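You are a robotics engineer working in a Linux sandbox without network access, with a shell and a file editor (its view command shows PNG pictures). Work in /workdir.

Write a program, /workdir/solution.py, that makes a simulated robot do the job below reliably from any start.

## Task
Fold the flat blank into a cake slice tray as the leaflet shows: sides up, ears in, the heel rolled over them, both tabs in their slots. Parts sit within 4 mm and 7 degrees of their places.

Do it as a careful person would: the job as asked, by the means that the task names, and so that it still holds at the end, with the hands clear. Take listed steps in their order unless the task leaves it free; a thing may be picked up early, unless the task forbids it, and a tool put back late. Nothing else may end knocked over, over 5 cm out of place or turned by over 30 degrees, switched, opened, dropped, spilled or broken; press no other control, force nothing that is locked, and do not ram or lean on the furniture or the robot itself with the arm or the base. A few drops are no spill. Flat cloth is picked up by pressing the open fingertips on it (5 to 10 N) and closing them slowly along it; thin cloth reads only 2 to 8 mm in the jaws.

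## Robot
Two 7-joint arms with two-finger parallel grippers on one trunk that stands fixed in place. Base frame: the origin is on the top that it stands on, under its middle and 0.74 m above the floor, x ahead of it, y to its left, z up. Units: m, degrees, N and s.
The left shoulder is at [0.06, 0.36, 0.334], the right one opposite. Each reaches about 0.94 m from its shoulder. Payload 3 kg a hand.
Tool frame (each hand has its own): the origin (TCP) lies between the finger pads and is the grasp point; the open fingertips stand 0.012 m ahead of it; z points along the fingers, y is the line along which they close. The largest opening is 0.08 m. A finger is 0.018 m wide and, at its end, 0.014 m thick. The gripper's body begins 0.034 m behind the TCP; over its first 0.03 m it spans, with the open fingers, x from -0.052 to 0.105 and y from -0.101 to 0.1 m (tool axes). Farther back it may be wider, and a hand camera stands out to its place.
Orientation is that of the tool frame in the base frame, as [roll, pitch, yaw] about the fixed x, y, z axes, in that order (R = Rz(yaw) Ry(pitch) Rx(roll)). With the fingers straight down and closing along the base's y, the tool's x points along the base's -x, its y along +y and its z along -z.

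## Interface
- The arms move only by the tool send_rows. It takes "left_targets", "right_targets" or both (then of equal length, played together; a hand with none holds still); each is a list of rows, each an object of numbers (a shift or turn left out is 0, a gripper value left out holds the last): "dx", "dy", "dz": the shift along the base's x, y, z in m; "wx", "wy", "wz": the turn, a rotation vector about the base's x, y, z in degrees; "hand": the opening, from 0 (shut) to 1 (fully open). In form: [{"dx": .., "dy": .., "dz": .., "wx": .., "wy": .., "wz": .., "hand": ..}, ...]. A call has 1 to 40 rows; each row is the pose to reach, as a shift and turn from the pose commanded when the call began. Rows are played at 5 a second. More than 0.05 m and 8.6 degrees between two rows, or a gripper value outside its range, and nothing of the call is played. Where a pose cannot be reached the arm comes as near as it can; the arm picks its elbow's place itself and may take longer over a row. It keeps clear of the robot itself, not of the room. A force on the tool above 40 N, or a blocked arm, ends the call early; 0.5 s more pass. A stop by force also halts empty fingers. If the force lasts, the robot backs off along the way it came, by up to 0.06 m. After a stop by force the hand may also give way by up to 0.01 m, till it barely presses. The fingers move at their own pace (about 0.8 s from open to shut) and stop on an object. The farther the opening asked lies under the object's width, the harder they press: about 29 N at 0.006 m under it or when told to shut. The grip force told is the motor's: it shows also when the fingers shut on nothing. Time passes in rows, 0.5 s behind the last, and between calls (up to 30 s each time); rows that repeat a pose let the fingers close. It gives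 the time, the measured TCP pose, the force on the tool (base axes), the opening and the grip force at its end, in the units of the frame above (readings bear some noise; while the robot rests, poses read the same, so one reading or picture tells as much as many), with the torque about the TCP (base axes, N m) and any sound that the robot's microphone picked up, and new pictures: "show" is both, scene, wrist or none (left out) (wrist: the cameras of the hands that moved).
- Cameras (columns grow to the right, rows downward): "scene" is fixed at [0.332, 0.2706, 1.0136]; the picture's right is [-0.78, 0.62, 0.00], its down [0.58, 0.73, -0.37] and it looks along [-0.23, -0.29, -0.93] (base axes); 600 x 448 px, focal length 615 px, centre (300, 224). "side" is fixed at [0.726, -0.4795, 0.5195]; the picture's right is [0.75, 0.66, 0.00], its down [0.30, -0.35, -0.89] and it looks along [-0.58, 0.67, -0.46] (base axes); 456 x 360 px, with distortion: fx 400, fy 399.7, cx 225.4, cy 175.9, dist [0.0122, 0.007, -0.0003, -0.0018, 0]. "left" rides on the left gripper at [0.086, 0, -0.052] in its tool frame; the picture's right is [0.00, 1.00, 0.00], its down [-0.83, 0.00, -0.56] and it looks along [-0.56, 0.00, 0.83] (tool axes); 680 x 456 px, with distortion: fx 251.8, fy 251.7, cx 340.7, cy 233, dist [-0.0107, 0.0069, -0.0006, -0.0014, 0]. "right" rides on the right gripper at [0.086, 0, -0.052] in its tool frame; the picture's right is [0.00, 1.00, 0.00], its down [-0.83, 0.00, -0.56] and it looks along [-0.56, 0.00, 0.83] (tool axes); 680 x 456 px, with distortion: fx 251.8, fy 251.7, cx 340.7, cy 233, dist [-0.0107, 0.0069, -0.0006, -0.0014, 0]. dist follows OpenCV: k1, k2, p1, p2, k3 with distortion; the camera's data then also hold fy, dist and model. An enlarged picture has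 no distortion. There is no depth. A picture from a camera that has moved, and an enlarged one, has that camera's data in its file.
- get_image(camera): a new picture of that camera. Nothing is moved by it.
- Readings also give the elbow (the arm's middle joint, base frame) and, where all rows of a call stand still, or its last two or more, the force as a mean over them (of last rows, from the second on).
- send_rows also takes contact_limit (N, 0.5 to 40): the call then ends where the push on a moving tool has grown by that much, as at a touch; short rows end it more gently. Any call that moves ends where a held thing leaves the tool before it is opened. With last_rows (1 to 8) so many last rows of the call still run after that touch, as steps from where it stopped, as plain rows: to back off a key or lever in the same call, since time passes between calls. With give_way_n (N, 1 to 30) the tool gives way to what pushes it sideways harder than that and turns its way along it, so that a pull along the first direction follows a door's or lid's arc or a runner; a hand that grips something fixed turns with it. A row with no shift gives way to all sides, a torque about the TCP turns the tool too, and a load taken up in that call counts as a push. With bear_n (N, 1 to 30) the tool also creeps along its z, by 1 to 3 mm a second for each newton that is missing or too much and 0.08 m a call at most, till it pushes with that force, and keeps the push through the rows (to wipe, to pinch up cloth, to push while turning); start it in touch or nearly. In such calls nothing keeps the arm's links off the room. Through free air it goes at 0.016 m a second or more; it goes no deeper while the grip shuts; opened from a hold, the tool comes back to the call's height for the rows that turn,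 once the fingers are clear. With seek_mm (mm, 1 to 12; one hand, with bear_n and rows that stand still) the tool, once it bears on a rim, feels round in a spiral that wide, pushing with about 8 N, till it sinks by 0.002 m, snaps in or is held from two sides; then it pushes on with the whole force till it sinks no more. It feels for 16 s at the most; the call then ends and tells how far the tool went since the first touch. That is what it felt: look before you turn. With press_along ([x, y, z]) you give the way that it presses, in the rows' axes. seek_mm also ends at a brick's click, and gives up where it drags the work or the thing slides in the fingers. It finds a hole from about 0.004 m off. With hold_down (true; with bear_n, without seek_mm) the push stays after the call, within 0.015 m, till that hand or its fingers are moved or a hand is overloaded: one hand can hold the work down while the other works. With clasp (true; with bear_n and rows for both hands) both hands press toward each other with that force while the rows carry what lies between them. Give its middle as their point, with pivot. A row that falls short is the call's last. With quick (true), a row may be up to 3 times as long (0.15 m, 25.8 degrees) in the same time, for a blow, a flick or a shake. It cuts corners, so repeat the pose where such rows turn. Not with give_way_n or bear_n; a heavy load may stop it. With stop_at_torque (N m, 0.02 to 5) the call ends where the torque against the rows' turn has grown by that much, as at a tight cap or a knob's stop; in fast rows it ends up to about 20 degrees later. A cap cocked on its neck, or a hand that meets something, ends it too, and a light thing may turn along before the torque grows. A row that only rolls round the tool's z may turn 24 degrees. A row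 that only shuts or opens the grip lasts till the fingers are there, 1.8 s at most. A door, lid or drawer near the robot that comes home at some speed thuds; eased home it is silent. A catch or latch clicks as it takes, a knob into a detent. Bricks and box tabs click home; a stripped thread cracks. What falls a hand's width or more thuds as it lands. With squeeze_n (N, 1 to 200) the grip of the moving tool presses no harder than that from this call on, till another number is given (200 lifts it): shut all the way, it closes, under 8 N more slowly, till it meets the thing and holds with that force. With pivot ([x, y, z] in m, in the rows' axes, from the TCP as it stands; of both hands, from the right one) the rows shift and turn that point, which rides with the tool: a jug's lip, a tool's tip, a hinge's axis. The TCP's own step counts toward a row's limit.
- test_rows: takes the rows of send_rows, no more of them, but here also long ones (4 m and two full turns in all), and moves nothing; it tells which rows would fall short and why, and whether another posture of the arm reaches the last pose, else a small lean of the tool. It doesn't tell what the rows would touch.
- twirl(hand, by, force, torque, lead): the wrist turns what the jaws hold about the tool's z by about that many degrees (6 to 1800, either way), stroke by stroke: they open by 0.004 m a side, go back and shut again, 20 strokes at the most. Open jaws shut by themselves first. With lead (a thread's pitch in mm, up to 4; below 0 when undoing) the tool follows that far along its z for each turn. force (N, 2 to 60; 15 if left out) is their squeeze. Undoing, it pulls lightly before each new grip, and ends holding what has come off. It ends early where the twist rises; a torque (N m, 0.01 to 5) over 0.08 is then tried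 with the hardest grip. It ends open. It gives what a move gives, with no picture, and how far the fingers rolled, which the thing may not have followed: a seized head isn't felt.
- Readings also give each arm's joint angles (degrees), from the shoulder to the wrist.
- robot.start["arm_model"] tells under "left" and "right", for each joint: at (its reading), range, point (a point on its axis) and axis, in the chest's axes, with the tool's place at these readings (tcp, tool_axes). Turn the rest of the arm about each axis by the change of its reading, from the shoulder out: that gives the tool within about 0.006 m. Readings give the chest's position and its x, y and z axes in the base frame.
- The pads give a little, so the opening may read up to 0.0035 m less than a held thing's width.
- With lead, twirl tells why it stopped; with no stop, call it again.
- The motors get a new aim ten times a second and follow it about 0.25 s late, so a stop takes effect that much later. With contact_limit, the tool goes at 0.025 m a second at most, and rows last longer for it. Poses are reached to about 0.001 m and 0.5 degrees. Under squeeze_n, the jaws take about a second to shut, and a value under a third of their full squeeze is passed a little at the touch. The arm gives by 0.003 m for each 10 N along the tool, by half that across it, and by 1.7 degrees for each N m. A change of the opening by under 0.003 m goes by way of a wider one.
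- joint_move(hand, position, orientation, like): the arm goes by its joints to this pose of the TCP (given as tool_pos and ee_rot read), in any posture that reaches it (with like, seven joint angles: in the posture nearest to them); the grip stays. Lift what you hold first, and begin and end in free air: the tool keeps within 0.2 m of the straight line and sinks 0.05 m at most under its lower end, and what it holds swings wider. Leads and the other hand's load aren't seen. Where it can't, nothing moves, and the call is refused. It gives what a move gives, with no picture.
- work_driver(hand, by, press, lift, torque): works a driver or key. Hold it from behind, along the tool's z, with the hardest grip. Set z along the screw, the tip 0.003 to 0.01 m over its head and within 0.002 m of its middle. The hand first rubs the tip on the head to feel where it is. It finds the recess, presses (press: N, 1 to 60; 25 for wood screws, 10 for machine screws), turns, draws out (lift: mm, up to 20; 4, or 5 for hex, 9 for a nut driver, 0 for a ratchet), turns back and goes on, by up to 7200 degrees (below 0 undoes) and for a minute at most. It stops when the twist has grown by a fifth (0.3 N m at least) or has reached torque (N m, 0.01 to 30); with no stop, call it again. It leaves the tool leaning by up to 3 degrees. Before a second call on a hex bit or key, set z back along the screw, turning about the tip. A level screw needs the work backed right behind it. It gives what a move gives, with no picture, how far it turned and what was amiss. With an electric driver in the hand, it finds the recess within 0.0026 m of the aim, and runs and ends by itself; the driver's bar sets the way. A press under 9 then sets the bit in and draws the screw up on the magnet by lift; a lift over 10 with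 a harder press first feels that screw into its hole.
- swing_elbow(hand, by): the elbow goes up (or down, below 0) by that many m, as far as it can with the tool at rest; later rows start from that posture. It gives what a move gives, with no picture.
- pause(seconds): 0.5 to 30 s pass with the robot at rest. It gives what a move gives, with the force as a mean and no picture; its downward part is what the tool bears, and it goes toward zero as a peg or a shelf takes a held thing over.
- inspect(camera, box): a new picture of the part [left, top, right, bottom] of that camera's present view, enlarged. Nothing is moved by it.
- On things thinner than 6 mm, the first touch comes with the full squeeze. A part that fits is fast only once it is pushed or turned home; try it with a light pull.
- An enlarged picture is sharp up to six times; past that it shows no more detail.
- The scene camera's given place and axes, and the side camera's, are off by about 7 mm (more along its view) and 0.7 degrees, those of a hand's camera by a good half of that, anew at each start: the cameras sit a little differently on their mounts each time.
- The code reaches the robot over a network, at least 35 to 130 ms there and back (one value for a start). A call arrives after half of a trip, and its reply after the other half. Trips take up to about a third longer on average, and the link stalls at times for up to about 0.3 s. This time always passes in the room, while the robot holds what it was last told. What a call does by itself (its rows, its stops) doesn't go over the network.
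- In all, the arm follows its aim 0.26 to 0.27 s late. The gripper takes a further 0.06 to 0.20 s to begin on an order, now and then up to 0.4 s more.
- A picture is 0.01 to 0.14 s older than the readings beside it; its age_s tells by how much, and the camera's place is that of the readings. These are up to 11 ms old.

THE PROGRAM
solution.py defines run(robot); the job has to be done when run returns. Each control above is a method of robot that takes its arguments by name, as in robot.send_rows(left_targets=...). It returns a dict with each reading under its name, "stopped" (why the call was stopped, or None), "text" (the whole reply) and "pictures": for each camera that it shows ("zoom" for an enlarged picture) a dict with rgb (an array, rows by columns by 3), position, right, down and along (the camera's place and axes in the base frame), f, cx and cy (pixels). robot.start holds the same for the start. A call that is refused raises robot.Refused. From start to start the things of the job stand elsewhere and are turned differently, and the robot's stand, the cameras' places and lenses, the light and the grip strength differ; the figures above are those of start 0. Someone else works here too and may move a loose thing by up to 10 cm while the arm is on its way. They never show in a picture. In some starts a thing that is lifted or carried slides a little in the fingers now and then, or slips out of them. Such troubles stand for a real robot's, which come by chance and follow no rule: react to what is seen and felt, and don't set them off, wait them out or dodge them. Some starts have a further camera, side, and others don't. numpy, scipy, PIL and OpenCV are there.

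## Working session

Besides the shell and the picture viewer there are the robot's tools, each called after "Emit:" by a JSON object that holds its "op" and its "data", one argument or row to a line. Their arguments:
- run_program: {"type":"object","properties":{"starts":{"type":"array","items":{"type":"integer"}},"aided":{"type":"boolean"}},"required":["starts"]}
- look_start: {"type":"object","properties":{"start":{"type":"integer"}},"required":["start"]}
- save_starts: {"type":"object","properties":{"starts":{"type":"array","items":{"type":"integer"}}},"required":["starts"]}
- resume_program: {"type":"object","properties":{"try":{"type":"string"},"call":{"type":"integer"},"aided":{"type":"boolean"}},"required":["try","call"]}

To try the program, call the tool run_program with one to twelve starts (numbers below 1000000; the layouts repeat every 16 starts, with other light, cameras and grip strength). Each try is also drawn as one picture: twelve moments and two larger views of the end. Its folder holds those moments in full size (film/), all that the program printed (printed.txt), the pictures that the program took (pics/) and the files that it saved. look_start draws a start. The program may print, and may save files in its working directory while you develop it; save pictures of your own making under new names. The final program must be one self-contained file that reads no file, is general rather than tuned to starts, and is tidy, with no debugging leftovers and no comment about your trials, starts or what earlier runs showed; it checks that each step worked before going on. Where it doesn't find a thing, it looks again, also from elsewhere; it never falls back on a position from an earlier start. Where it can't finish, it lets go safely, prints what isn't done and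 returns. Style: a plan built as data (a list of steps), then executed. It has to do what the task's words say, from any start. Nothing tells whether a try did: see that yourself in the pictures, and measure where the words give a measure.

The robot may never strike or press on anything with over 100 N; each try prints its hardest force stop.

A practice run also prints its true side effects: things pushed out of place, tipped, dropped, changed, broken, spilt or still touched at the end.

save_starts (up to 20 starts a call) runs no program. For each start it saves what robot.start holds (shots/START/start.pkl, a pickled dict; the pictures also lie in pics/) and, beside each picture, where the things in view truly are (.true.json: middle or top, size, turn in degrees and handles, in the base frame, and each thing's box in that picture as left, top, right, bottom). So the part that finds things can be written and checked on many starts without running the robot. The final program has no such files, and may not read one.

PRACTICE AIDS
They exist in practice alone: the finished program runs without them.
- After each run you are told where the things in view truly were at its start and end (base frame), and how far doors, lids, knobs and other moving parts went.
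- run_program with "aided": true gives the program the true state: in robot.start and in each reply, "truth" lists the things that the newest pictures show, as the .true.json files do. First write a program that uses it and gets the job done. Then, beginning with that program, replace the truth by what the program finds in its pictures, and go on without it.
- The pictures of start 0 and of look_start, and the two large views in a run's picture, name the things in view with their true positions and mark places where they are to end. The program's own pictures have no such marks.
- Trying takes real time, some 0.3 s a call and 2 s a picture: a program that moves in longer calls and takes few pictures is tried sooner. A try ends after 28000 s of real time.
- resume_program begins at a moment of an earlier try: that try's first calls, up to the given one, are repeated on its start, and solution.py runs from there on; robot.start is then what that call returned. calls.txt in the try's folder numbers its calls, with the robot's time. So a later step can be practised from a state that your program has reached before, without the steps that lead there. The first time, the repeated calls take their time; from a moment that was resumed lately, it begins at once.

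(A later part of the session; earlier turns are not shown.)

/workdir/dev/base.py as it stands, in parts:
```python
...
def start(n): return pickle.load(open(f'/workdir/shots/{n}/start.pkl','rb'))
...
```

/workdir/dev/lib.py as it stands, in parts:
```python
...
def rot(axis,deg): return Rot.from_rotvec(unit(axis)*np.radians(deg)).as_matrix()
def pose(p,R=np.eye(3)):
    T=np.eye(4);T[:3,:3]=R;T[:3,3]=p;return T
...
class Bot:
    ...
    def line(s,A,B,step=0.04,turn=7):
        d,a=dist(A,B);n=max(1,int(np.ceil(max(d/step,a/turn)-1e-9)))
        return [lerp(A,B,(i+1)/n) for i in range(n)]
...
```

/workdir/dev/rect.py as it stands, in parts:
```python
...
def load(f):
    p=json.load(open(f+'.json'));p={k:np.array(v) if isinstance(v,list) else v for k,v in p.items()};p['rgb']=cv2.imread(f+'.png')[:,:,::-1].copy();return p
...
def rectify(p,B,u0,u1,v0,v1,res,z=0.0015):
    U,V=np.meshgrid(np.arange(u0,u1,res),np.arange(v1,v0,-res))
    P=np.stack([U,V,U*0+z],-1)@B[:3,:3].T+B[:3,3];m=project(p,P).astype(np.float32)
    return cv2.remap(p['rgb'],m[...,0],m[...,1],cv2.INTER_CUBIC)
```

```bash
cd /workdir && for f in e10 e14 e15 e16 e17; do echo "#### $f"; cat dev/$f.py; done; cat dev/mk.sh dev/m.py dev/rect.py dev/p.sh dev/dry.py
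```

```text
#### e10
def run(robot):
    b=Bot(robot);H,T='right','left'
    B=pose([.1425,-.0354,0],rot([0,0,1],29))
    b.go(T,B@Tp(.21,0,.15),gap=0)
    for k in(1,-1):
        b.go(H,B@Hp(-.01,-k*.018,.008));b.go(H,B@Hp(-.01,-k*.018,-.0055,roll=.5),step=.002);b.st('press',H,B)
        n=np.array([np.sin(HA),k*np.cos(HA),0]);a=np.array([-np.cos(HA),k*np.sin(HA),0]);O=np.array([.175,0,0])+a*.02
        P=lambda r,z:B@Tp(*(O+n*(r+.014)+[0,0,z]),yaw=-k*17.3)
        S=B@pose(O,np.column_stack([np.cross(n,[0,0,1]),n,[0,0,1]]))
        N=B[:3,:3]@n
        b.go(T,P(.07,.08),P(.065,.006));down_to(b,T,P(.065,.0005));b.st('down',T,S)
        kw=dict(bear_n=5,press_along=[float(x) for x in -N])
        b.play({T:[b.cmd[T]]*8},**kw);b.st('touch',T,S)
        ts=np.radians(np.linspace(0,42,41))
        for i in range(0,40,20):
            C=b.cmd[T];t0=ts[i]
            b.play({T:[shifted(C,N*.06*(np.cos(t)-np.cos(t0))+[0,0,.06*(np.sin(t)-np.sin(t0))]) for t in ts[i+1:i+21]]},**kw);b.st('lift',T,S);b.ang('','left')
        b.go(T,P(.034,.043),P(.02,.046),P(0,.046),step=.004);b.st('arc',T,S);b.ang('','left')
        b.go(T,P(-.016,.044),step=.004);b.st('arc',T,S);b.ang('','left')
        b.go(T,P(.04,.046),P(.04,.08),step=.01);b.ang('','left')
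        b.go(H,shifted(b.cmd[H],[0,0,.012]))
    b.go(H,B@Hp(-.02,0,.008));b.go(H,B@Hp(-.02,0,-.002,roll=.5),step=.002)
    b.go(T,B@Tp(.21,0,.08),B@Tp(.21,0,.018),gap=.08);b.go(T,B@Tp(.155,0,.018),step=.008);b.st('in',T,B);b.ang('','left')
    b.zoom_at('left',B@[.13,0,0.03,1],.2)
    for g in(.05,.036,.03,.026,.022):
        b.play({T:[b.cmd[T]]*3},{T:g});b.st('close',T,B);b.ang('','left')
    b.zoom_at('left',B@[.13,0,0.03,1],.2)
#### e14
def run(robot):
    b=Bot(robot);H,T='right','left';A=arms(S12)
    B=blank(b,'left');G=pose([.28,.035,0],rot([0,0,1],70))
    b.go(T,B@Tp(.165,0,.0195),step=.008)
    b.play({T:[b.cmd[T]]*6},{T:0},squeeze_n=10);b.st('grip',T,B);B=blank(b,'left')
    b.go(H,shifted(b.cmd[H],[0,0,.1]))
    M=np.linalg.inv(B)@b.cmd[T]
    b.go(T,G@M,step=.015,turn=3);b.st('carried',T,G)
    for i in range(8):
        b.go(T,shifted(b.cmd[T],[0,0,-.0015]));b.st('press',T,G)
        if b.last[T+'_ft_force'][2]>14:break
    B=blank(b,'left');print(np.linalg.inv(G)@B)
    keys=[G@Hp(*k) for k in((-.05,0,.12),(-.075,.085,.04),(-.02,.02,.04),(-.075,-.085,.04),(-.02,-.02,.04),(-.145,0,.03),(-.145,0,0),(-.1,0,.08),(-.03,0,.09),(0,0,.065),(.003,0,.016))]
    q=choose(A[H],keys,np.radians(b.last[H+'_joint angles']))
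    b.jm(H,keys[0],q)
    for k in(1,-1):
        P=[B@p for p in ear_path(k,np.arange(-15,172,6))]
        b.go(H,shifted(P[0],[0,0,.035]),P[0])
        b.play({H:P});b.st('ear',None,B);b.ang('','right')
        b.play({H:P[:14:-2]});b.go(H,shifted(b.cmd[H],[0,0,.035]));B=blank(b,'right')
    U=B[:3,0]
    C=lambda u,z,v=.012:B@Hp(u-.014,v,z)
    b.go(H,C(-.128,.08),C(-.128,.006),gap=0);down_to(b,H,C(-.128,.0005));b.st('down',H,B)
    kw=dict(bear_n=4,press_along=[float(x) for x in U])
    for i in range(4):
        b.play({H:[b.cmd[H]]*8},**kw);b.st('touch',H,B)
        if -np.dot(b.last[H+'_ft_force'],U)>2:break
    b.ang('','right')
    ts=np.radians(np.linspace(0,42,41));r=.07
    for i in range(0,40,20):
        D=b.cmd[H];t0=ts[i]
        b.play({H:[shifted(D,-U*r*(np.cos(t)-np.cos(t0))+[0,0,r*(np.sin(t)-np.sin(t0))]) for t in ts[i+1:i+21]]},**kw);b.st('lift',H,B);b.ang('','right')
    for w in((-.085,.06,.012),(-.065,.078,.006),(-.04,.09,0),(-.02,.095,0),(0,.095,0),(.015,.095,0)):
        b.go(H,C(*w),step=.004);b.st('push',H,B);b.ang('','right')
    b.zoom_at('scene',B@[.03,0,0.03,1],.3)
#### e15
def run(robot):
    b=Bot(robot);H,T='right','left'
    press(b,T,15);b.st('press',T)
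    B=blank(b,'right');U=B[:3,0]
    C=lambda u,z,v=.012:B@Hp(u-.014,v,z)
    b.go(H,C(-.128,.007))
    touch(b,H,U,3);b.st('touch',H,B);b.ang('','right')
    for w in ((-.114,.019),(-.104,.034),(-.092,.046),(-.081,.055),(-.065,.070,.008),(-.049,.081,.004),(-.025,.092,0),(0,.095,0),(.017,.093,0)):
        b.go(H,C(*w),step=.003);b.upd(robot.pause(seconds=1));b.st('push',H,B);b.ang('','right')
    b.zoom_at('scene',B@[.03,0,0.03,1],.3)
#### e16
def F1(B,u,z,v=0,gap=0,roll=0):
    R=Hp(0,0,0,roll=-roll);c=R[:3,:3]@[0,-(gap/2+.014),TIP]
    return B@pose(np.array([u,v,z])-c,R[:3,:3])
def run(robot):
    b=Bot(robot);H,T='right','left'
    B=blank(b,'right');U=B[:3,0]
    def mv(*W,step=.003):
        nonlocal w0
        P=[];G=[]
        for w in W:
            w=np.array(w,float);n=int(max(1,np.ceil(max(np.abs(w-w0)/[step,step,step,.008,3]))))
            for i in range(1,n+1):
                x=w0+(w-w0)*i/n;P.append(F1(B,*x));G.append(x[3])
            w0=w
        r=b.play({H:P},{H:G});b.st('push',H,B);b.ang('','right')
        assert not r['stopped']
    pol=lambda t,r=.084:(-r*np.cos(np.radians(t)),r*np.sin(np.radians(t)))
    w0=np.array((*pol(113),0,.06,15))
    T0=b.meas(T)
    while b.go(T,shifted(T0,[0,0,.013]))['stopped']:pass
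    b.st('up',T,B);b.ang('','right')
    b.play({T:[b.cmd[T]]*6},{T:0},squeeze_n=12);b.st('close',T,B);b.ang('','right')
    press(b,T,12);b.st('press',T,B);B=blank(b,'right')
    b.zoom_at('scene',B@[.03,0,0.03,1],.3)
    mv((.043,.073,0,.05,15))
    mv((.046,.069,0,.037,15))
    mv((.044,.058,0,.034,15))
    mv((.040,.046,0,.029,10))
    mv((.034,.036,0,.023,5))
    mv((.028,.028,0,.016,0))
    b.zoom_at('scene',B@[.03,0,0.03,1],.3)
#### e17
def run(robot):
    b=Bot(robot);H,T='right','left'
    B=blank(b,'right')
    for u,z,g in((.0045,.024,.013),(.003,.022,.009),(.002,.022,.005),(.002,.022,.0)):
        r=b.play({H:[B@Hp(u,0,z)]*4},{H:g});b.st('pinch',H,B);b.ang('','right')
    b.zoom_at('right',B@[.0,0,0.02,1],.12)
    b.play({H:[b.cmd[H]]*4},{H:.03});b.ang('open','right')
    while b.go(H,B@Hp(0,0,.09))['stopped']:pass
    b.ang('up','right')
    b.play({T:[b.cmd[T]]*4},{T:.06});b.ang('T open','right')
    while b.go(T,B@Tp(.17,0,.1))['stopped']:pass
    b.upd(robot.pause(seconds=5));b.ang('end','right')
    b.zoom_at('left',B@[.02,0,0.02,1],.15)
    b.zoom_at('right',B@[.02,0,0.02,1],.15)
#!/bin/bash
cd /workdir; cat dev/lib.py dev/arm.py dev/x.py "$@" > solution.py
#!/usr/bin/env python3
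"""montage: m.py run-substring cols width idx...  (pictures of a run)"""
import sys,glob,cv2,numpy as np,os
runs=sorted(glob.glob('/workdir/runs/*'),key=os.path.getmtime)
run=runs[-1] if sys.argv[1]=='last' else [r for r in runs if os.path.basename(r).startswith(sys.argv[1])][-1]
cols=int(sys.argv[2]);W=int(sys.argv[3])
fs=sorted(glob.glob(run+'/pics/*.png'));fs=[f for f in fs if not os.path.basename(f).startswith('000')]
sel=sys.argv[4:]
if sel and sel[0]=='film': fs=sorted(glob.glob(run+'/film/*.png'));sel=sel[1:]
if sel and sel[0]=='own': fs=sorted(glob.glob(run+'/*.png')+glob.glob(run+'/*/own*.png'));fs=[f for f in fs if 'film' not in f];sel=sel[1:]
if sel and not sel[0][0].isdigit() and sel[0][0] not in '-:': fs=[f for f in fs if sel[0] in os.path.basename(f)];sel=sel[1:]
if sel:
    o=[]
    for s in sel:
        o+=eval(f'fs[{s}]') if ':' in s else [fs[int(s)]]
    fs=o
print(run,[os.path.basename(f) for f in fs])
H=int(W*0.72);ims=[]
for f in fs:
    im=cv2.imread(f);k=min(W/im.shape[1],H/im.shape[0]);im=cv2.resize(im,None,fx=k,fy=k,interpolation=cv2.INTER_AREA if k<1 else cv2.INTER_CUBIC)
    o=np.zeros((H,W,3),np.uint8);o[:im.shape[0],:im.shape[1]]=im[:H,:W];cv2.putText(o,os.path.basename(f)[:-4],(3,14),0,0.5,(0,255,255),1);ims.append(o)
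while len(ims)%cols: ims.append(np.zeros((H,W,3),np.uint8))
cv2.imwrite('/workdir/view/a.png',np.vstack([np.hstack(ims[i:i+cols]) for i in range(0,len(ims),cols)]))
exec(open('/workdir/dev/lib.py').read())
import json
def load(f):
    p=json.load(open(f+'.json'));p={k:np.array(v) if isinstance(v,list) else v for k,v in p.items()};p['rgb']=cv2.imread(f+'.png')[:,:,::-1].copy();return p
def project(p,P):
    d=np.asarray(P)-p['position'];z=d@p['along'];x=d@p['right']/z;y=d@p['down']/z
    if 'dist' in p:
        k1,k2,p1,p2,k3=p['dist'];r=x*x+y*y;k=1+k1*r+k2*r*r+k3*r**3
        x,y=x*k+2*p1*x*y+p2*(r+2*x*x),y*k+p1*(r+2*y*y)+2*p2*x*y
    return np.stack([p['cx']+p['f']*x,p['cy']+p.get('fy',p['f'])*y],-1)
def rectify(p,B,u0,u1,v0,v1,res,z=0.0015):
    U,V=np.meshgrid(np.arange(u0,u1,res),np.arange(v1,v0,-res))
    P=np.stack([U,V,U*0+z],-1)@B[:3,:3].T+B[:3,3];m=project(p,P).astype(np.float32)
    return cv2.remap(p['rgb'],m[...,0],m[...,1],cv2.INTER_CUBIC)
#!/bin/bash
f=$(ls -td /workdir/runs/*/ | head -1); sed -E 's/ q \[.*//; s/ base \[/ [/; s/ tilt 0//; s/ (HW|IW|WT|LE|RE|LS|RS)=-?0\.[0-4]//g' $f/printed.txt | cut -c1-${1:-150}
#!/usr/bin/env python3
"""Kinematic dry run of solution.py on a saved start."""
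import sys,pickle,json,io,contextlib
exec(open('/workdir/dev/base.py').read())
class Fake:
    class Refused(Exception):pass
    def __init__(s,n):
        s.start=start(n)
        s.start['truth']=json.load(open(f'/workdir/shots/{n}/pics/000_scene.true.json'))['things']
        s.A=arms(s.start)
        s.q={h:s.A[h].at.copy() for h in HANDS};s.cmd={h:s.A[h].place(s.q[h]) for h in HANDS};s.gap={h:.08 for h in HANDS};s.n=0
    def reply(s):
        s.n+=1;r=dict(s.start);r['text']=''
        for h in HANDS:
            T=s.A[h].place(s.q[h]);r[h+'_tool_pos']=list(T[:3,3]);r[h+'_ee_rot']=list(rpy(T));r[h+'_joint angles']=list(np.degrees(s.q[h]));r[h+'_finger_gap']=s.gap[h]
        r['pictures']=dict(r['pictures'],zoom=r['pictures']['scene']);return r
    def joint_move(s,hand,position,orientation,like=None):
        T=pose(position,Rot.from_euler('xyz',orientation,degrees=True).as_matrix())
        q,e=s.A[hand].solve(np.radians([like]) if like else s.q[hand][None],T,40);s.q[hand]=q[0];s.cmd[hand]=T;return s.reply()
    def send_rows(s,**k):
        for h in HANDS:
            C=s.cmd[h].copy();worst=0;lim=99
            for r in k.get(h+'_targets',[]):
                T=pose(C[:3,3]+[r['dx'],r['dy'],r['dz']],Rot.from_rotvec(np.radians([r['wx'],r['wy'],r['wz']])).as_matrix()@C[:3,:3])
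                q,e=s.A[h].solve(s.q[h][None],T,20);s.q[h]=q[0];s.cmd[h]=T;worst=max(worst,e[0])
                lim=min(lim,s.A[h].margin(q[0]))
                if 'hand' in r:s.gap[h]=r['hand']*.08
            if worst>1e-3 or lim<4: print('DRY',s.n+1,h,'err',round(worst,4),'margin',round(lim,1),np.degrees(s.q[h]).round(),file=sys.stderr)
        return s.reply()
    def __getattr__(s,k): return lambda **kw: s.reply()
if __name__=='__main__':
    g={};exec(open('/workdir/solution.py').read(),g)
    f=Fake(int(sys.argv[1]))
    if len(sys.argv)>2: g['run'](f)
    else:
        with contextlib.redirect_stdout(io.StringIO()): g['run'](f)
    print('end',{h:np.degrees(f.q[h]).round() for h in HANDS})
```

```bash
cd /workdir && ls runs | tail -5; ls runs/*038*; cat runs/*038*/printed.txt | head -80; cat runs/*038*/calls.txt | head -150
```

```text
034_start12
035_start12
036_start12
037_start12
038_start12
calls.txt
film
film.png
pics
printed.txt
solution.py
[1]  HW=89.9 IW=56.1 LE=107.0 LS=90.1 RE=107.5 RS=91.7 WT=105.9 base [0.313, 0.11, 0.001] yaw -20.0 tilt 0
[2] pinch r p [ 6.1  1.2 41.3] err [1.6 1.2 5.1] 0.7 F [-0.8  5.  16. ] gap 15.3 16.5 q [ 48  21  10 145 -14  14 -90]
[3]  HW=89.5 IW=60.9 LE=106.9 LS=90.0 RE=107.0 RS=91.8 WT=102.5 base [0.313, 0.11, 0.001] yaw -20.0 tilt 0
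[4] pinch r p [ 5.6  1.3 41.3] err [2.6 1.3 7.1] 1.0 F [ 0.6  6.2 18.8] gap 13.9 27.4 q [ 48  21  10 145 -14  13 -90]
[5]  HW=89.7 IW=70.7 LE=107.0 LS=90.0 RE=107.2 RS=91.7 WT=94.9 base [0.313, 0.11, 0.001] yaw -20.0 tilt 0
[6] pinch r p [ 5.1  1.5 41.2] err [3.1 1.5 7. ] 1.4 F [-2.1  6.5 21.4] gap 12.6 44.0 q [ 48  21   9 145 -14  13 -89]
[7]  HW=89.9 IW=80.2 LE=107.0 LS=90.1 RE=107.5 RS=91.7 WT=87.7 base [0.313, 0.11, 0.001] yaw -20.0 tilt 0
[8] pinch r p [ 4.2  1.3 41.4] err [2.2 1.3 7.2] 1.4 F [-3.2  5.5 20.6] gap 11.2 43.9 q [ 48  21   9 146 -14  13 -89]
[9]  HW=89.9 IW=87.6 LE=107.0 LS=90.1 RE=107.5 RS=91.7 WT=82.5 base [0.313, 0.11, 0.001] yaw -20.0 tilt 0
[12] open HW=89.5 IW=94.3 LE=106.9 LS=90.0 RE=107.0 RS=91.8 WT=85.0 base [0.313, 0.11, 0.001] yaw -20.0 tilt 0
[14] up HW=89.5 IW=93.8 LE=106.9 LS=90.0 RE=107.0 RS=91.8 WT=85.4 base [0.313, 0.11, 0.001] yaw -20.0 tilt 0
[16] T open HW=91.3 IW=93.6 LE=107.0 LS=83.9 RE=107.0 RS=83.9 WT=85.7 base [0.312, 0.11, 0.001] yaw -19.0 tilt 0
[19] end HW=91.3 IW=93.6 LE=107.0 LS=83.9 RE=107.0 RS=83.9 WT=85.7 base [0.312, 0.11, 0.001] yaw -19.0 tilt 0
1 2.0 s send_rows
2 6.2 s joint_move
3 11.3 s joint_move
4 14.6 s send_rows
5 16.4 s send_rows
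6 18.4 s send_rows
7 21.1 s send_rows
8 22.1 s send_rows
9 22.9 s send_rows
10 25.2 s send_rows
11 29.8 s send_rows
12 29.9 s get_image
13 34.5 s send_rows
14 34.6 s get_image
15 37.8 s send_rows
16 37.9 s get_image
17 39.5 s send_rows
18 39.6 s get_image
19 42.3 s send_rows
20 42.4 s get_image
21 43.2 s send_rows
22 44.0 s send_rows
23 46.0 s send_rows
24 49.1 s send_rows
25 50.1 s send_rows
26 51.0 s send_rows
27 53.2 s send_rows
28 57.8 s send_rows
29 57.9 s get_image
30 62.5 s send_rows
31 62.6 s get_image
32 65.6 s send_rows
33 65.7 s get_image
34 67.3 s send_rows
35 67.4 s get_image
36 70.1 s send_rows
37 70.2 s get_image
38 71.0 s send_rows
39 71.8 s send_rows
40 73.6 s send_rows
41 75.2 s send_rows
42 75.3 s get_image
43 77.2 s send_rows
44 83.7 s send_rows
45 83.8 s get_image
46 86.4 s send_rows
47 89.8 s send_rows
48 90.6 s send_rows
49 91.4 s send_rows
50 92.2 s send_rows
51 93.1 s send_rows
52 93.9 s send_rows
53 94.7 s send_rows
54 95.5 s send_rows
55 95.6 s get_image
56 98.3 s joint_move
57 99.7 s send_rows
58 106.8 s send_rows
59 106.8 s get_image
60 109.3 s send_rows
61 110.1 s send_rows
62 110.2 s get_image
63 111.8 s send_rows
64 118.8 s send_rows
65 118.9 s get_image
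66 121.3 s send_rows
67 122.2 s send_rows
68 122.3 s get_image
69 126.0 s send_rows
70 127.0 s send_rows
71 127.8 s send_rows
72 130.0 s send_rows
73 130.1 s get_image
74 134.8 s send_rows
75 134.8 s get_image
76 140.3 s send_rows
77 140.4 s get_image
78 142.9 s send_rows
79 143.0 s get_image
80 145.3 s send_rows
81 146.2 s send_rows
82 147.0 s send_rows
83 147.1 s get_image
84 147.9 s send_rows
85 150.1 s send_rows
86 150.2 s get_image
87 151.9 s send_rows
88 153.4 s pause
89 153.5 s get_image
90 155.6 s send_rows
91 157.2 s pause
92 157.2 s get_image
93 160.5 s send_rows
94 160.6 s get_image
95 163.0 s send_rows
96 163.1 s get_image
97 166.7 s send_rows
98 166.8 s get_image
99 169.6 s send_rows
100 169.7 s get_image
101 171.1 s send_rows
102 171.2 s get_image
103 171.3 s get_image
104 172.3 s send_rows
105 173.2 s send_rows
106 173.3 s get_image
107 177.5 s send_rows
108 177.6 s get_image
109 178.4 s send_rows
110 179.2 s send_rows
111 180.0 s send_rows
112 180.1 s get_image
113 180.2 s get_image
114 180.3 s inspect
115 182.3 s send_rows
116 182.4 s get_image
117 183.4 s send_rows
118 183.5 s get_image
119 184.9 s send_rows
120 185.0 s get_image
121 187.2 s send_rows
122 187.3 s get_image
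123 188.8 s send_rows
124 188.8 s get_image
125 190.1 s send_rows
126 190.2 s get_image
127 190.2 s get_image
128 191.7 s send_rows
129 191.8 s get_image
130 193.7 s send_rows
131 193.8 s get_image
132 195.2 s send_rows
133 195.3 s get_image
134 196.8 s send_rows
135 196.8 s get_image
136 196.9 s inspect
137 199.5 s send_rows
138 199.6 s get_image
139 200.6 s send_rows
140 200.7 s get_image
141 202.9 s send_rows
142 203.0 s get_image
143 204.2 s send_rows
144 209.8 s pause
145 209.9 s get_image
146 210.0 s inspect
147 210.1 s inspect
```

```bash
cd /workdir && cat runs/038_start12/printed.txt | tail -20; cat shots/12/pics/000_scene.true.json; cat dev/base.py; cat start0/pics/000_scene.json
```

```text
[1]  HW=89.9 IW=56.1 LE=107.0 LS=90.1 RE=107.5 RS=91.7 WT=105.9 base [0.313, 0.11, 0.001] yaw -20.0 tilt 0
[2] pinch r p [ 6.1  1.2 41.3] err [1.6 1.2 5.1] 0.7 F [-0.8  5.  16. ] gap 15.3 16.5 q [ 48  21  10 145 -14  14 -90]
[3]  HW=89.5 IW=60.9 LE=106.9 LS=90.0 RE=107.0 RS=91.8 WT=102.5 base [0.313, 0.11, 0.001] yaw -20.0 tilt 0
[4] pinch r p [ 5.6  1.3 41.3] err [2.6 1.3 7.1] 1.0 F [ 0.6  6.2 18.8] gap 13.9 27.4 q [ 48  21  10 145 -14  13 -90]
[5]  HW=89.7 IW=70.7 LE=107.0 LS=90.0 RE=107.2 RS=91.7 WT=94.9 base [0.313, 0.11, 0.001] yaw -20.0 tilt 0
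[6] pinch r p [ 5.1  1.5 41.2] err [3.1 1.5 7. ] 1.4 F [-2.1  6.5 21.4] gap 12.6 44.0 q [ 48  21   9 145 -14  13 -89]
[7]  HW=89.9 IW=80.2 LE=107.0 LS=90.1 RE=107.5 RS=91.7 WT=87.7 base [0.313, 0.11, 0.001] yaw -20.0 tilt 0
[8] pinch r p [ 4.2  1.3 41.4] err [2.2 1.3 7.2] 1.4 F [-3.2  5.5 20.6] gap 11.2 43.9 q [ 48  21   9 146 -14  13 -89]
[9]  HW=89.9 IW=87.6 LE=107.0 LS=90.1 RE=107.5 RS=91.7 WT=82.5 base [0.313, 0.11, 0.001] yaw -20.0 tilt 0
[12] open HW=89.5 IW=94.3 LE=106.9 LS=90.0 RE=107.0 RS=91.8 WT=85.0 base [0.313, 0.11, 0.001] yaw -20.0 tilt 0
[14] up HW=89.5 IW=93.8 LE=106.9 LS=90.0 RE=107.0 RS=91.8 WT=85.4 base [0.313, 0.11, 0.001] yaw -20.0 tilt 0
[16] T open HW=91.3 IW=93.6 LE=107.0 LS=83.9 RE=107.0 RS=83.9 WT=85.7 base [0.312, 0.11, 0.001] yaw -19.0 tilt 0
[19] end HW=91.3 IW=93.6 LE=107.0 LS=83.9 RE=107.0 RS=83.9 WT=85.7 base [0.312, 0.11, 0.001] yaw -19.0 tilt 0
{"time_s": 0.0, "things": [{"name": "cake slice blank", "centre": [0.219, 0.007, 0.001], "size": [0.112, 0.175, 0.002], "yaw": -61.0, "tilt": 0, "foot_top_z": [0.0, 0.002], "box": [256, 203, 303, 252]}, {"name": "leaflet", "centre": [0.525, -0.005, 0.133], "size": [0.42, 0.193, 0.265], "yaw": -90.0, "tilt": 0, "foot_top_z": [0.0, 0.265], "box": [171, 60, 325, 176]}]}exec(open('/workdir/dev/lib.py').read());exec(open('/workdir/dev/arm.py').read())
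import pickle,json,time
def start(n): return pickle.load(open(f'/workdir/shots/{n}/start.pkl','rb'))
def arms(S): return {h:Arm(S['arm_model'][h],np.array(S['chest position']),-1 if h=='left' else 1) for h in HANDS}
def dense(Ts,step=0.03,turn=8):
    P=[Ts[0]]
    for A,B in zip(Ts,Ts[1:]):
        d,a=dist(A,B);n=max(1,int(np.ceil(max(d/step,a/turn))));P+=[lerp(A,B,(i+1)/n) for i in range(n)]
    return P
{"position": [0.332, 0.2706, 1.0136], "right": [-0.7815, 0.6239, 0.0], "down": [0.5792, 0.7256, -0.3716], "along": [-0.2318, -0.2904, -0.9284], "f": 615.4, "cx": 300.0, "cy": 224.0, "age_s": 0.081}
```

View /workdir/runs/038_start12/film.png

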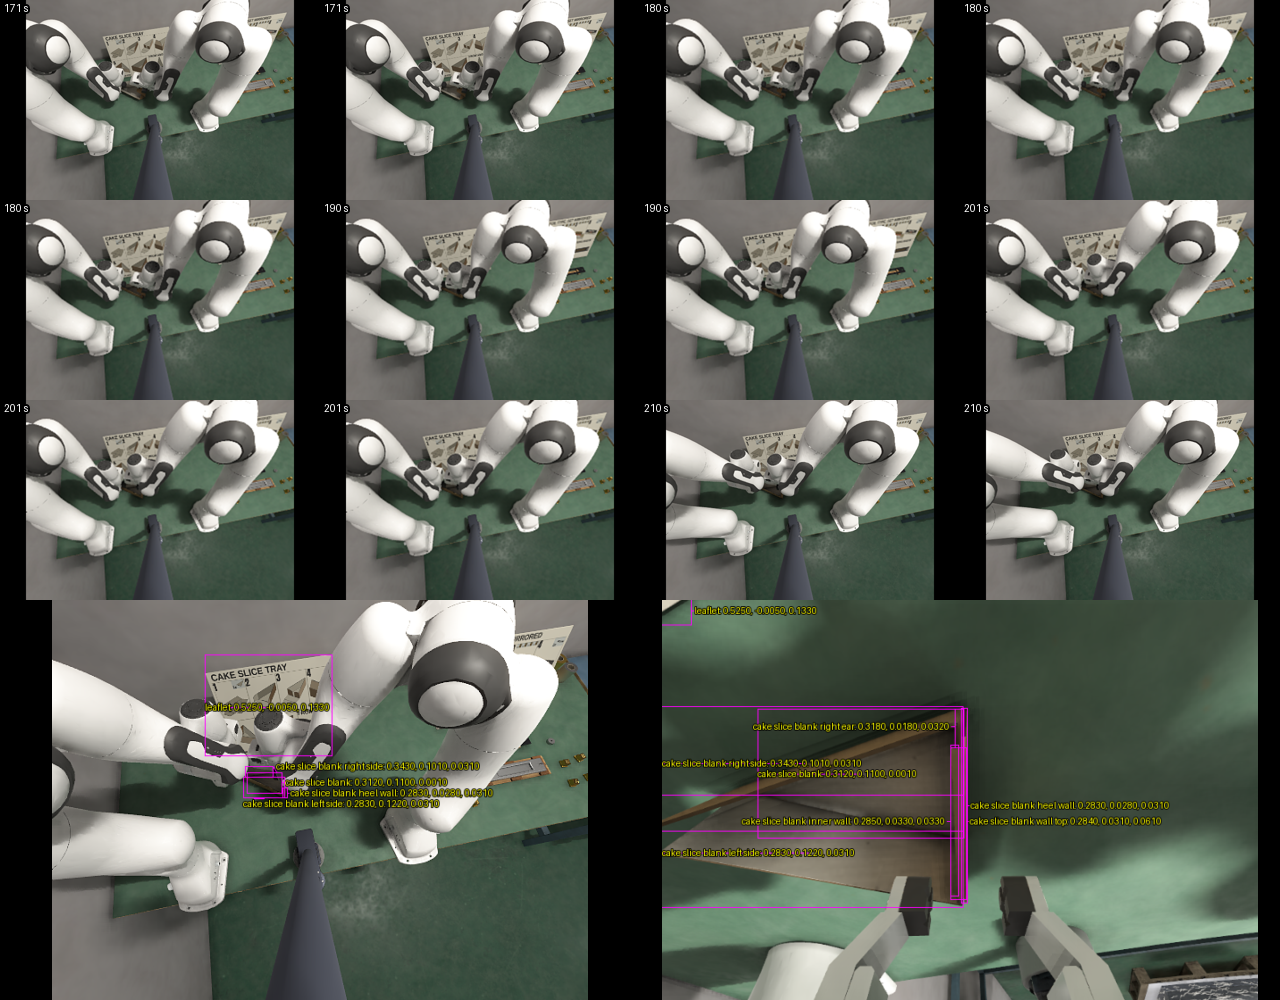

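```bash
cd /workdir && ls view shots/0 shots/0/pics; python3 -c "
import cv2,numpy as np
for name,idx in (('s0',range(0,8)),('s1',range(8,16))):
    ims=[]
    for i in idx:
        im=cv2.imread(f'shots/{i}/pics/000_scene.png');im=cv2.resize(im,(480,360));cv2.putText(im,str(i),(5,25),0,0.9,(0,255,255),2);ims.append(im)
    cv2.imwrite(f'view/{name}.png',np.vstack([np.hstack(ims[:4]),np.hstack(ims[4:])]))
"
```

```text
shots/0:
pics
start.pkl

shots/0/pics:
000_left.json
000_left.png
000_left.true.json
000_right.json
000_right.png
000_right.true.json
000_scene.json
000_scene.png
000_scene.true.json
000_side.json
000_side.png
000_side.true.json

view:
a.png
all_scene.png
all_side.png
b.png
```

View /workdir/view/s0.png

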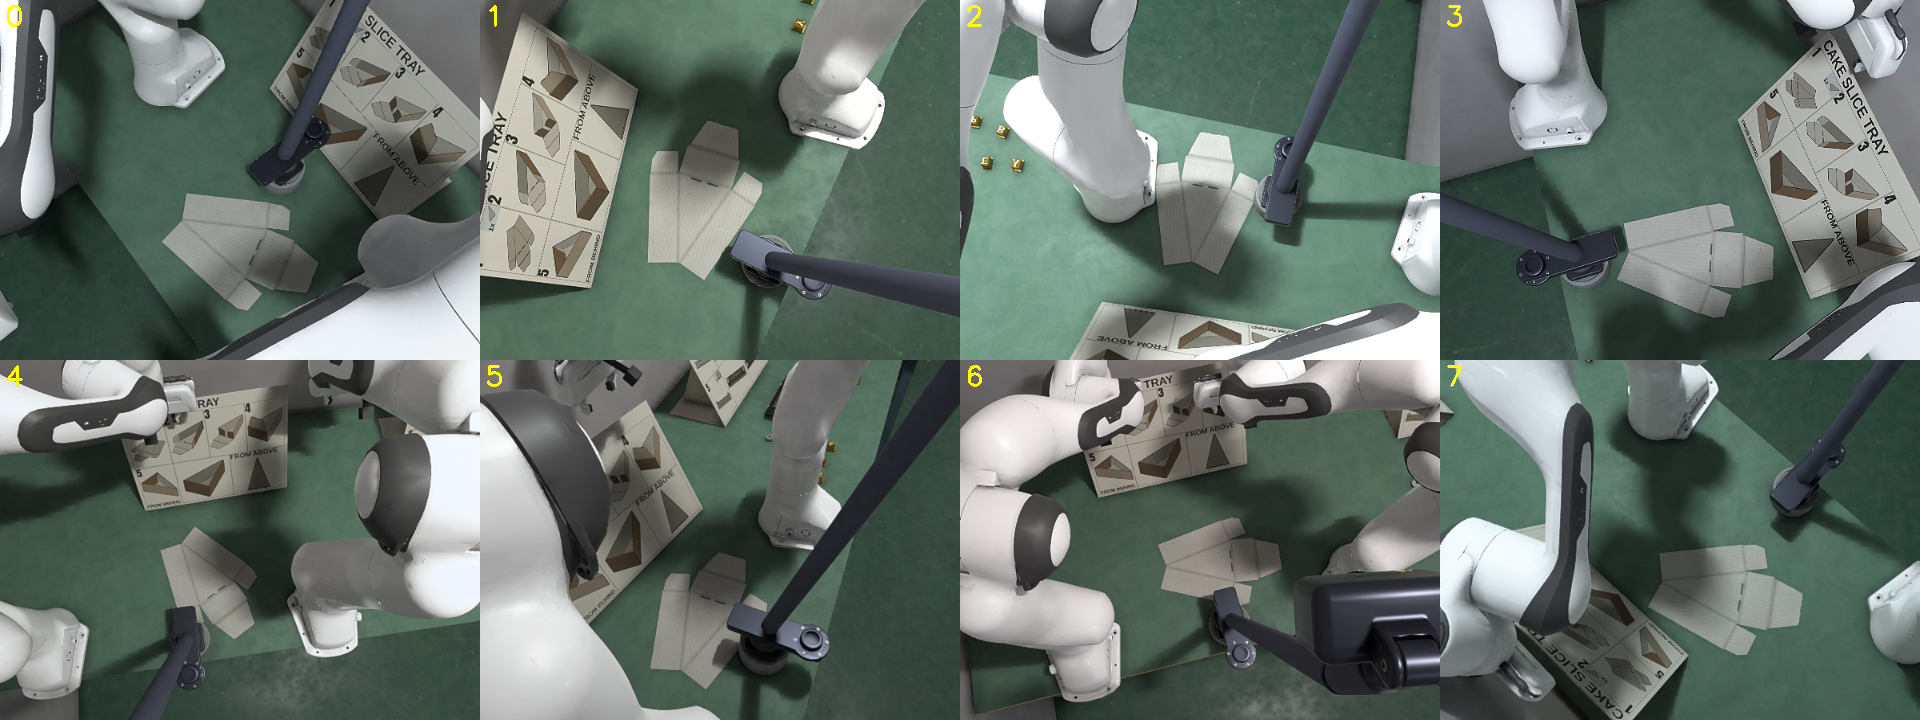

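View /workdir/view/s1.png

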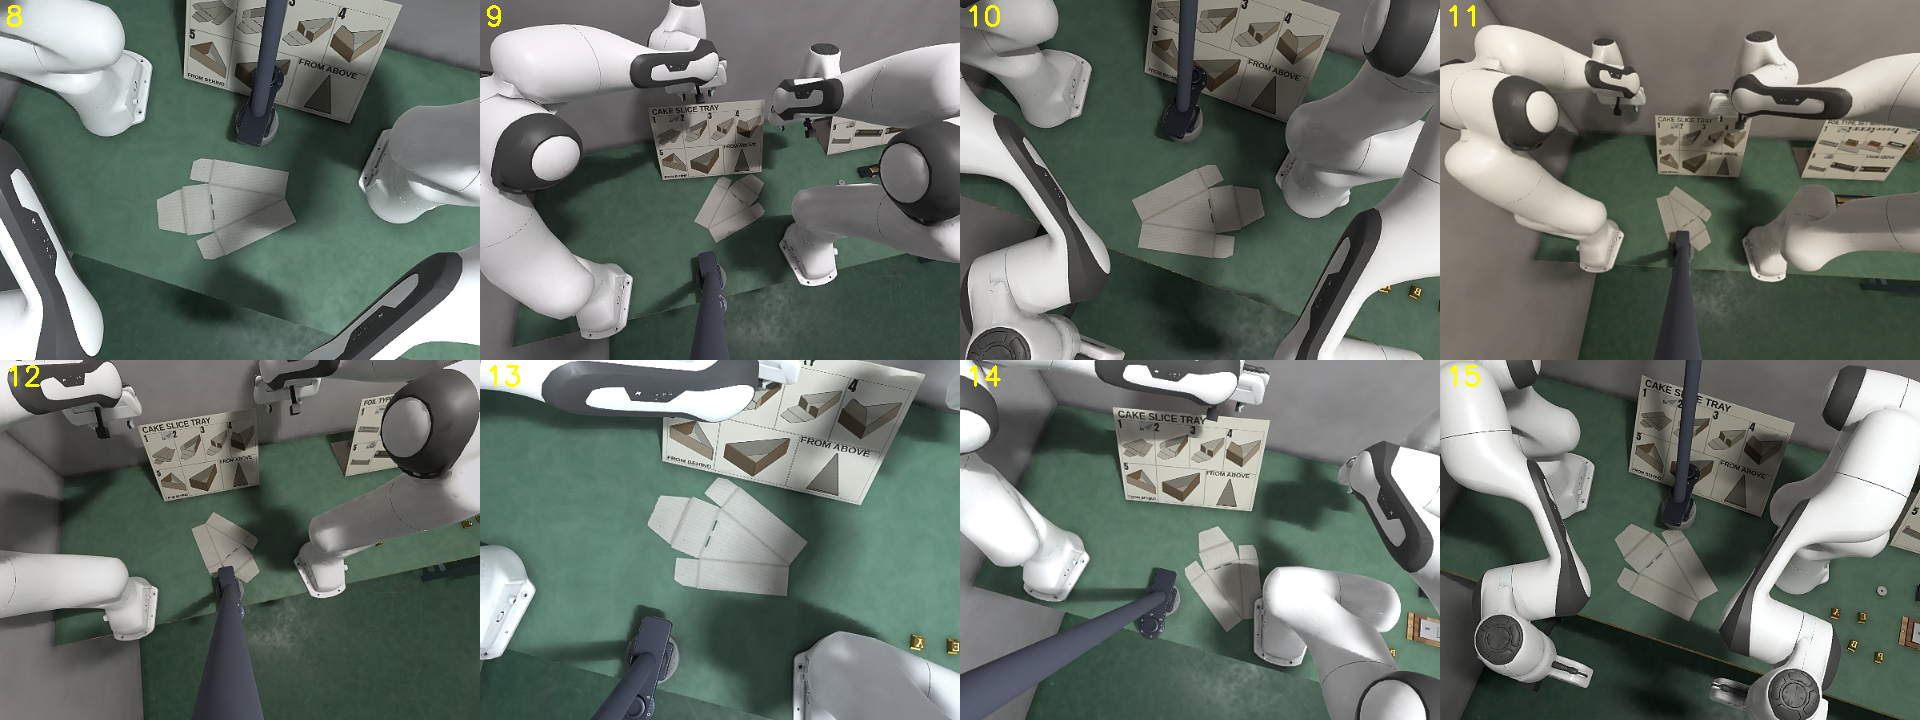

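```bash
cd /workdir && cat > dev/top.py <<'E'
exec(open('/workdir/dev/rect.py').read())
import pickle
ims=[]
for i in range(16):
    S=pickle.load(open(f'shots/{i}/start.pkl','rb'));p=S['pictures']['scene']
    B=pose([0,0,0],rot([0,0,1],-90))
    im=rectify(p,B,-.6,.6,-.3,.66,.0025,0)[:,:,::-1].copy()
    px=lambda x,y:(int((-y+.6)/.0025),int((.66-x)/.0025))
    for x in np.arange(-.2,.65,.1): cv2.line(im,px(x,.6),px(x,.57),(0,255,255),1);cv2.putText(im,f'{x:.1f}',px(x,.57),0,.35,(0,255,255),1)
    th=json.load(open(f'shots/{i}/pics/000_scene.true.json'))['things']
    for t in th:
        if t['name']=='leaflet':
            R=rot([0,0,1],t['yaw'])[:2,:2];c=[px(*(np.array(t['centre'][:2])+R@[a*.21,b*.0965])) for a,b in((1,1),(1,-1),(-1,-1),(-1,1))]
            cv2.polylines(im,[np.array(c)],True,(255,0,255),1);print(i,t['centre'],t['yaw'],list(S['pictures']),np.round(p['position'],2))
    cv2.putText(im,str(i),(440,25),0,.8,(0,255,255),2);ims.append(im)
cv2.imwrite('view/a.png',np.vstack([np.hstack(ims[i:i+4]) for i in range(0,16,4)]))
E
python3 dev/top.py
```

```text
1 [0.437, 0.021, 0.133] -75.0 ['scene', 'right', 'left', 'side'] [0.08 0.08 1.  ]
2 [0.376, -0.102, 0.133] -85.0 ['scene', 'right', 'left', 'side'] [ 0.28 -0.11  1.03]
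3 [0.504, 0.01, 0.133] -89.0 ['scene', 'right', 'left', 'side'] [ 0.14 -0.24  1.01]
4 [0.478, -0.11, 0.133] -87.0 ['scene', 'right', 'left', 'side'] [-0.03 -0.12  1.  ]
4 [0.489, -0.86, 0.133] -90.0 ['scene', 'right', 'left', 'side'] [-0.03 -0.12  1.  ]
5 [0.41, -0.126, 0.133] -103.0 ['scene', 'right', 'left', 'side'] [-0.06  0.38  0.81]
6 [0.513, 0.047, 0.133] -90.0 ['scene', 'right', 'left', 'side'] [-0.15  0.13  1.25]
7 [0.514, -0.135, 0.133] -88.0 ['scene', 'right', 'left', 'side'] [0.44 0.08 1.05]
9 [0.492, -0.094, 0.133] -97.0 ['scene', 'right', 'left', 'side'] [-0.09 -0.01  0.89]
11 [0.476, -0.068, 0.133] -90.0 ['scene', 'right', 'left', 'side'] [-0.09  0.    0.88]
12 [0.525, -0.005, 0.133] -90.0 ['scene', 'right', 'left', 'side'] [-0.11 -0.01  0.88]
13 [0.484, -0.117, 0.133] -89.0 ['scene', 'right', 'left', 'side'] [ 0.09 -0.1   0.97]
14 [0.409, 0.026, 0.133] -81.0 ['scene', 'right', 'left', 'side'] [-0.07 -0.13  0.95]
```

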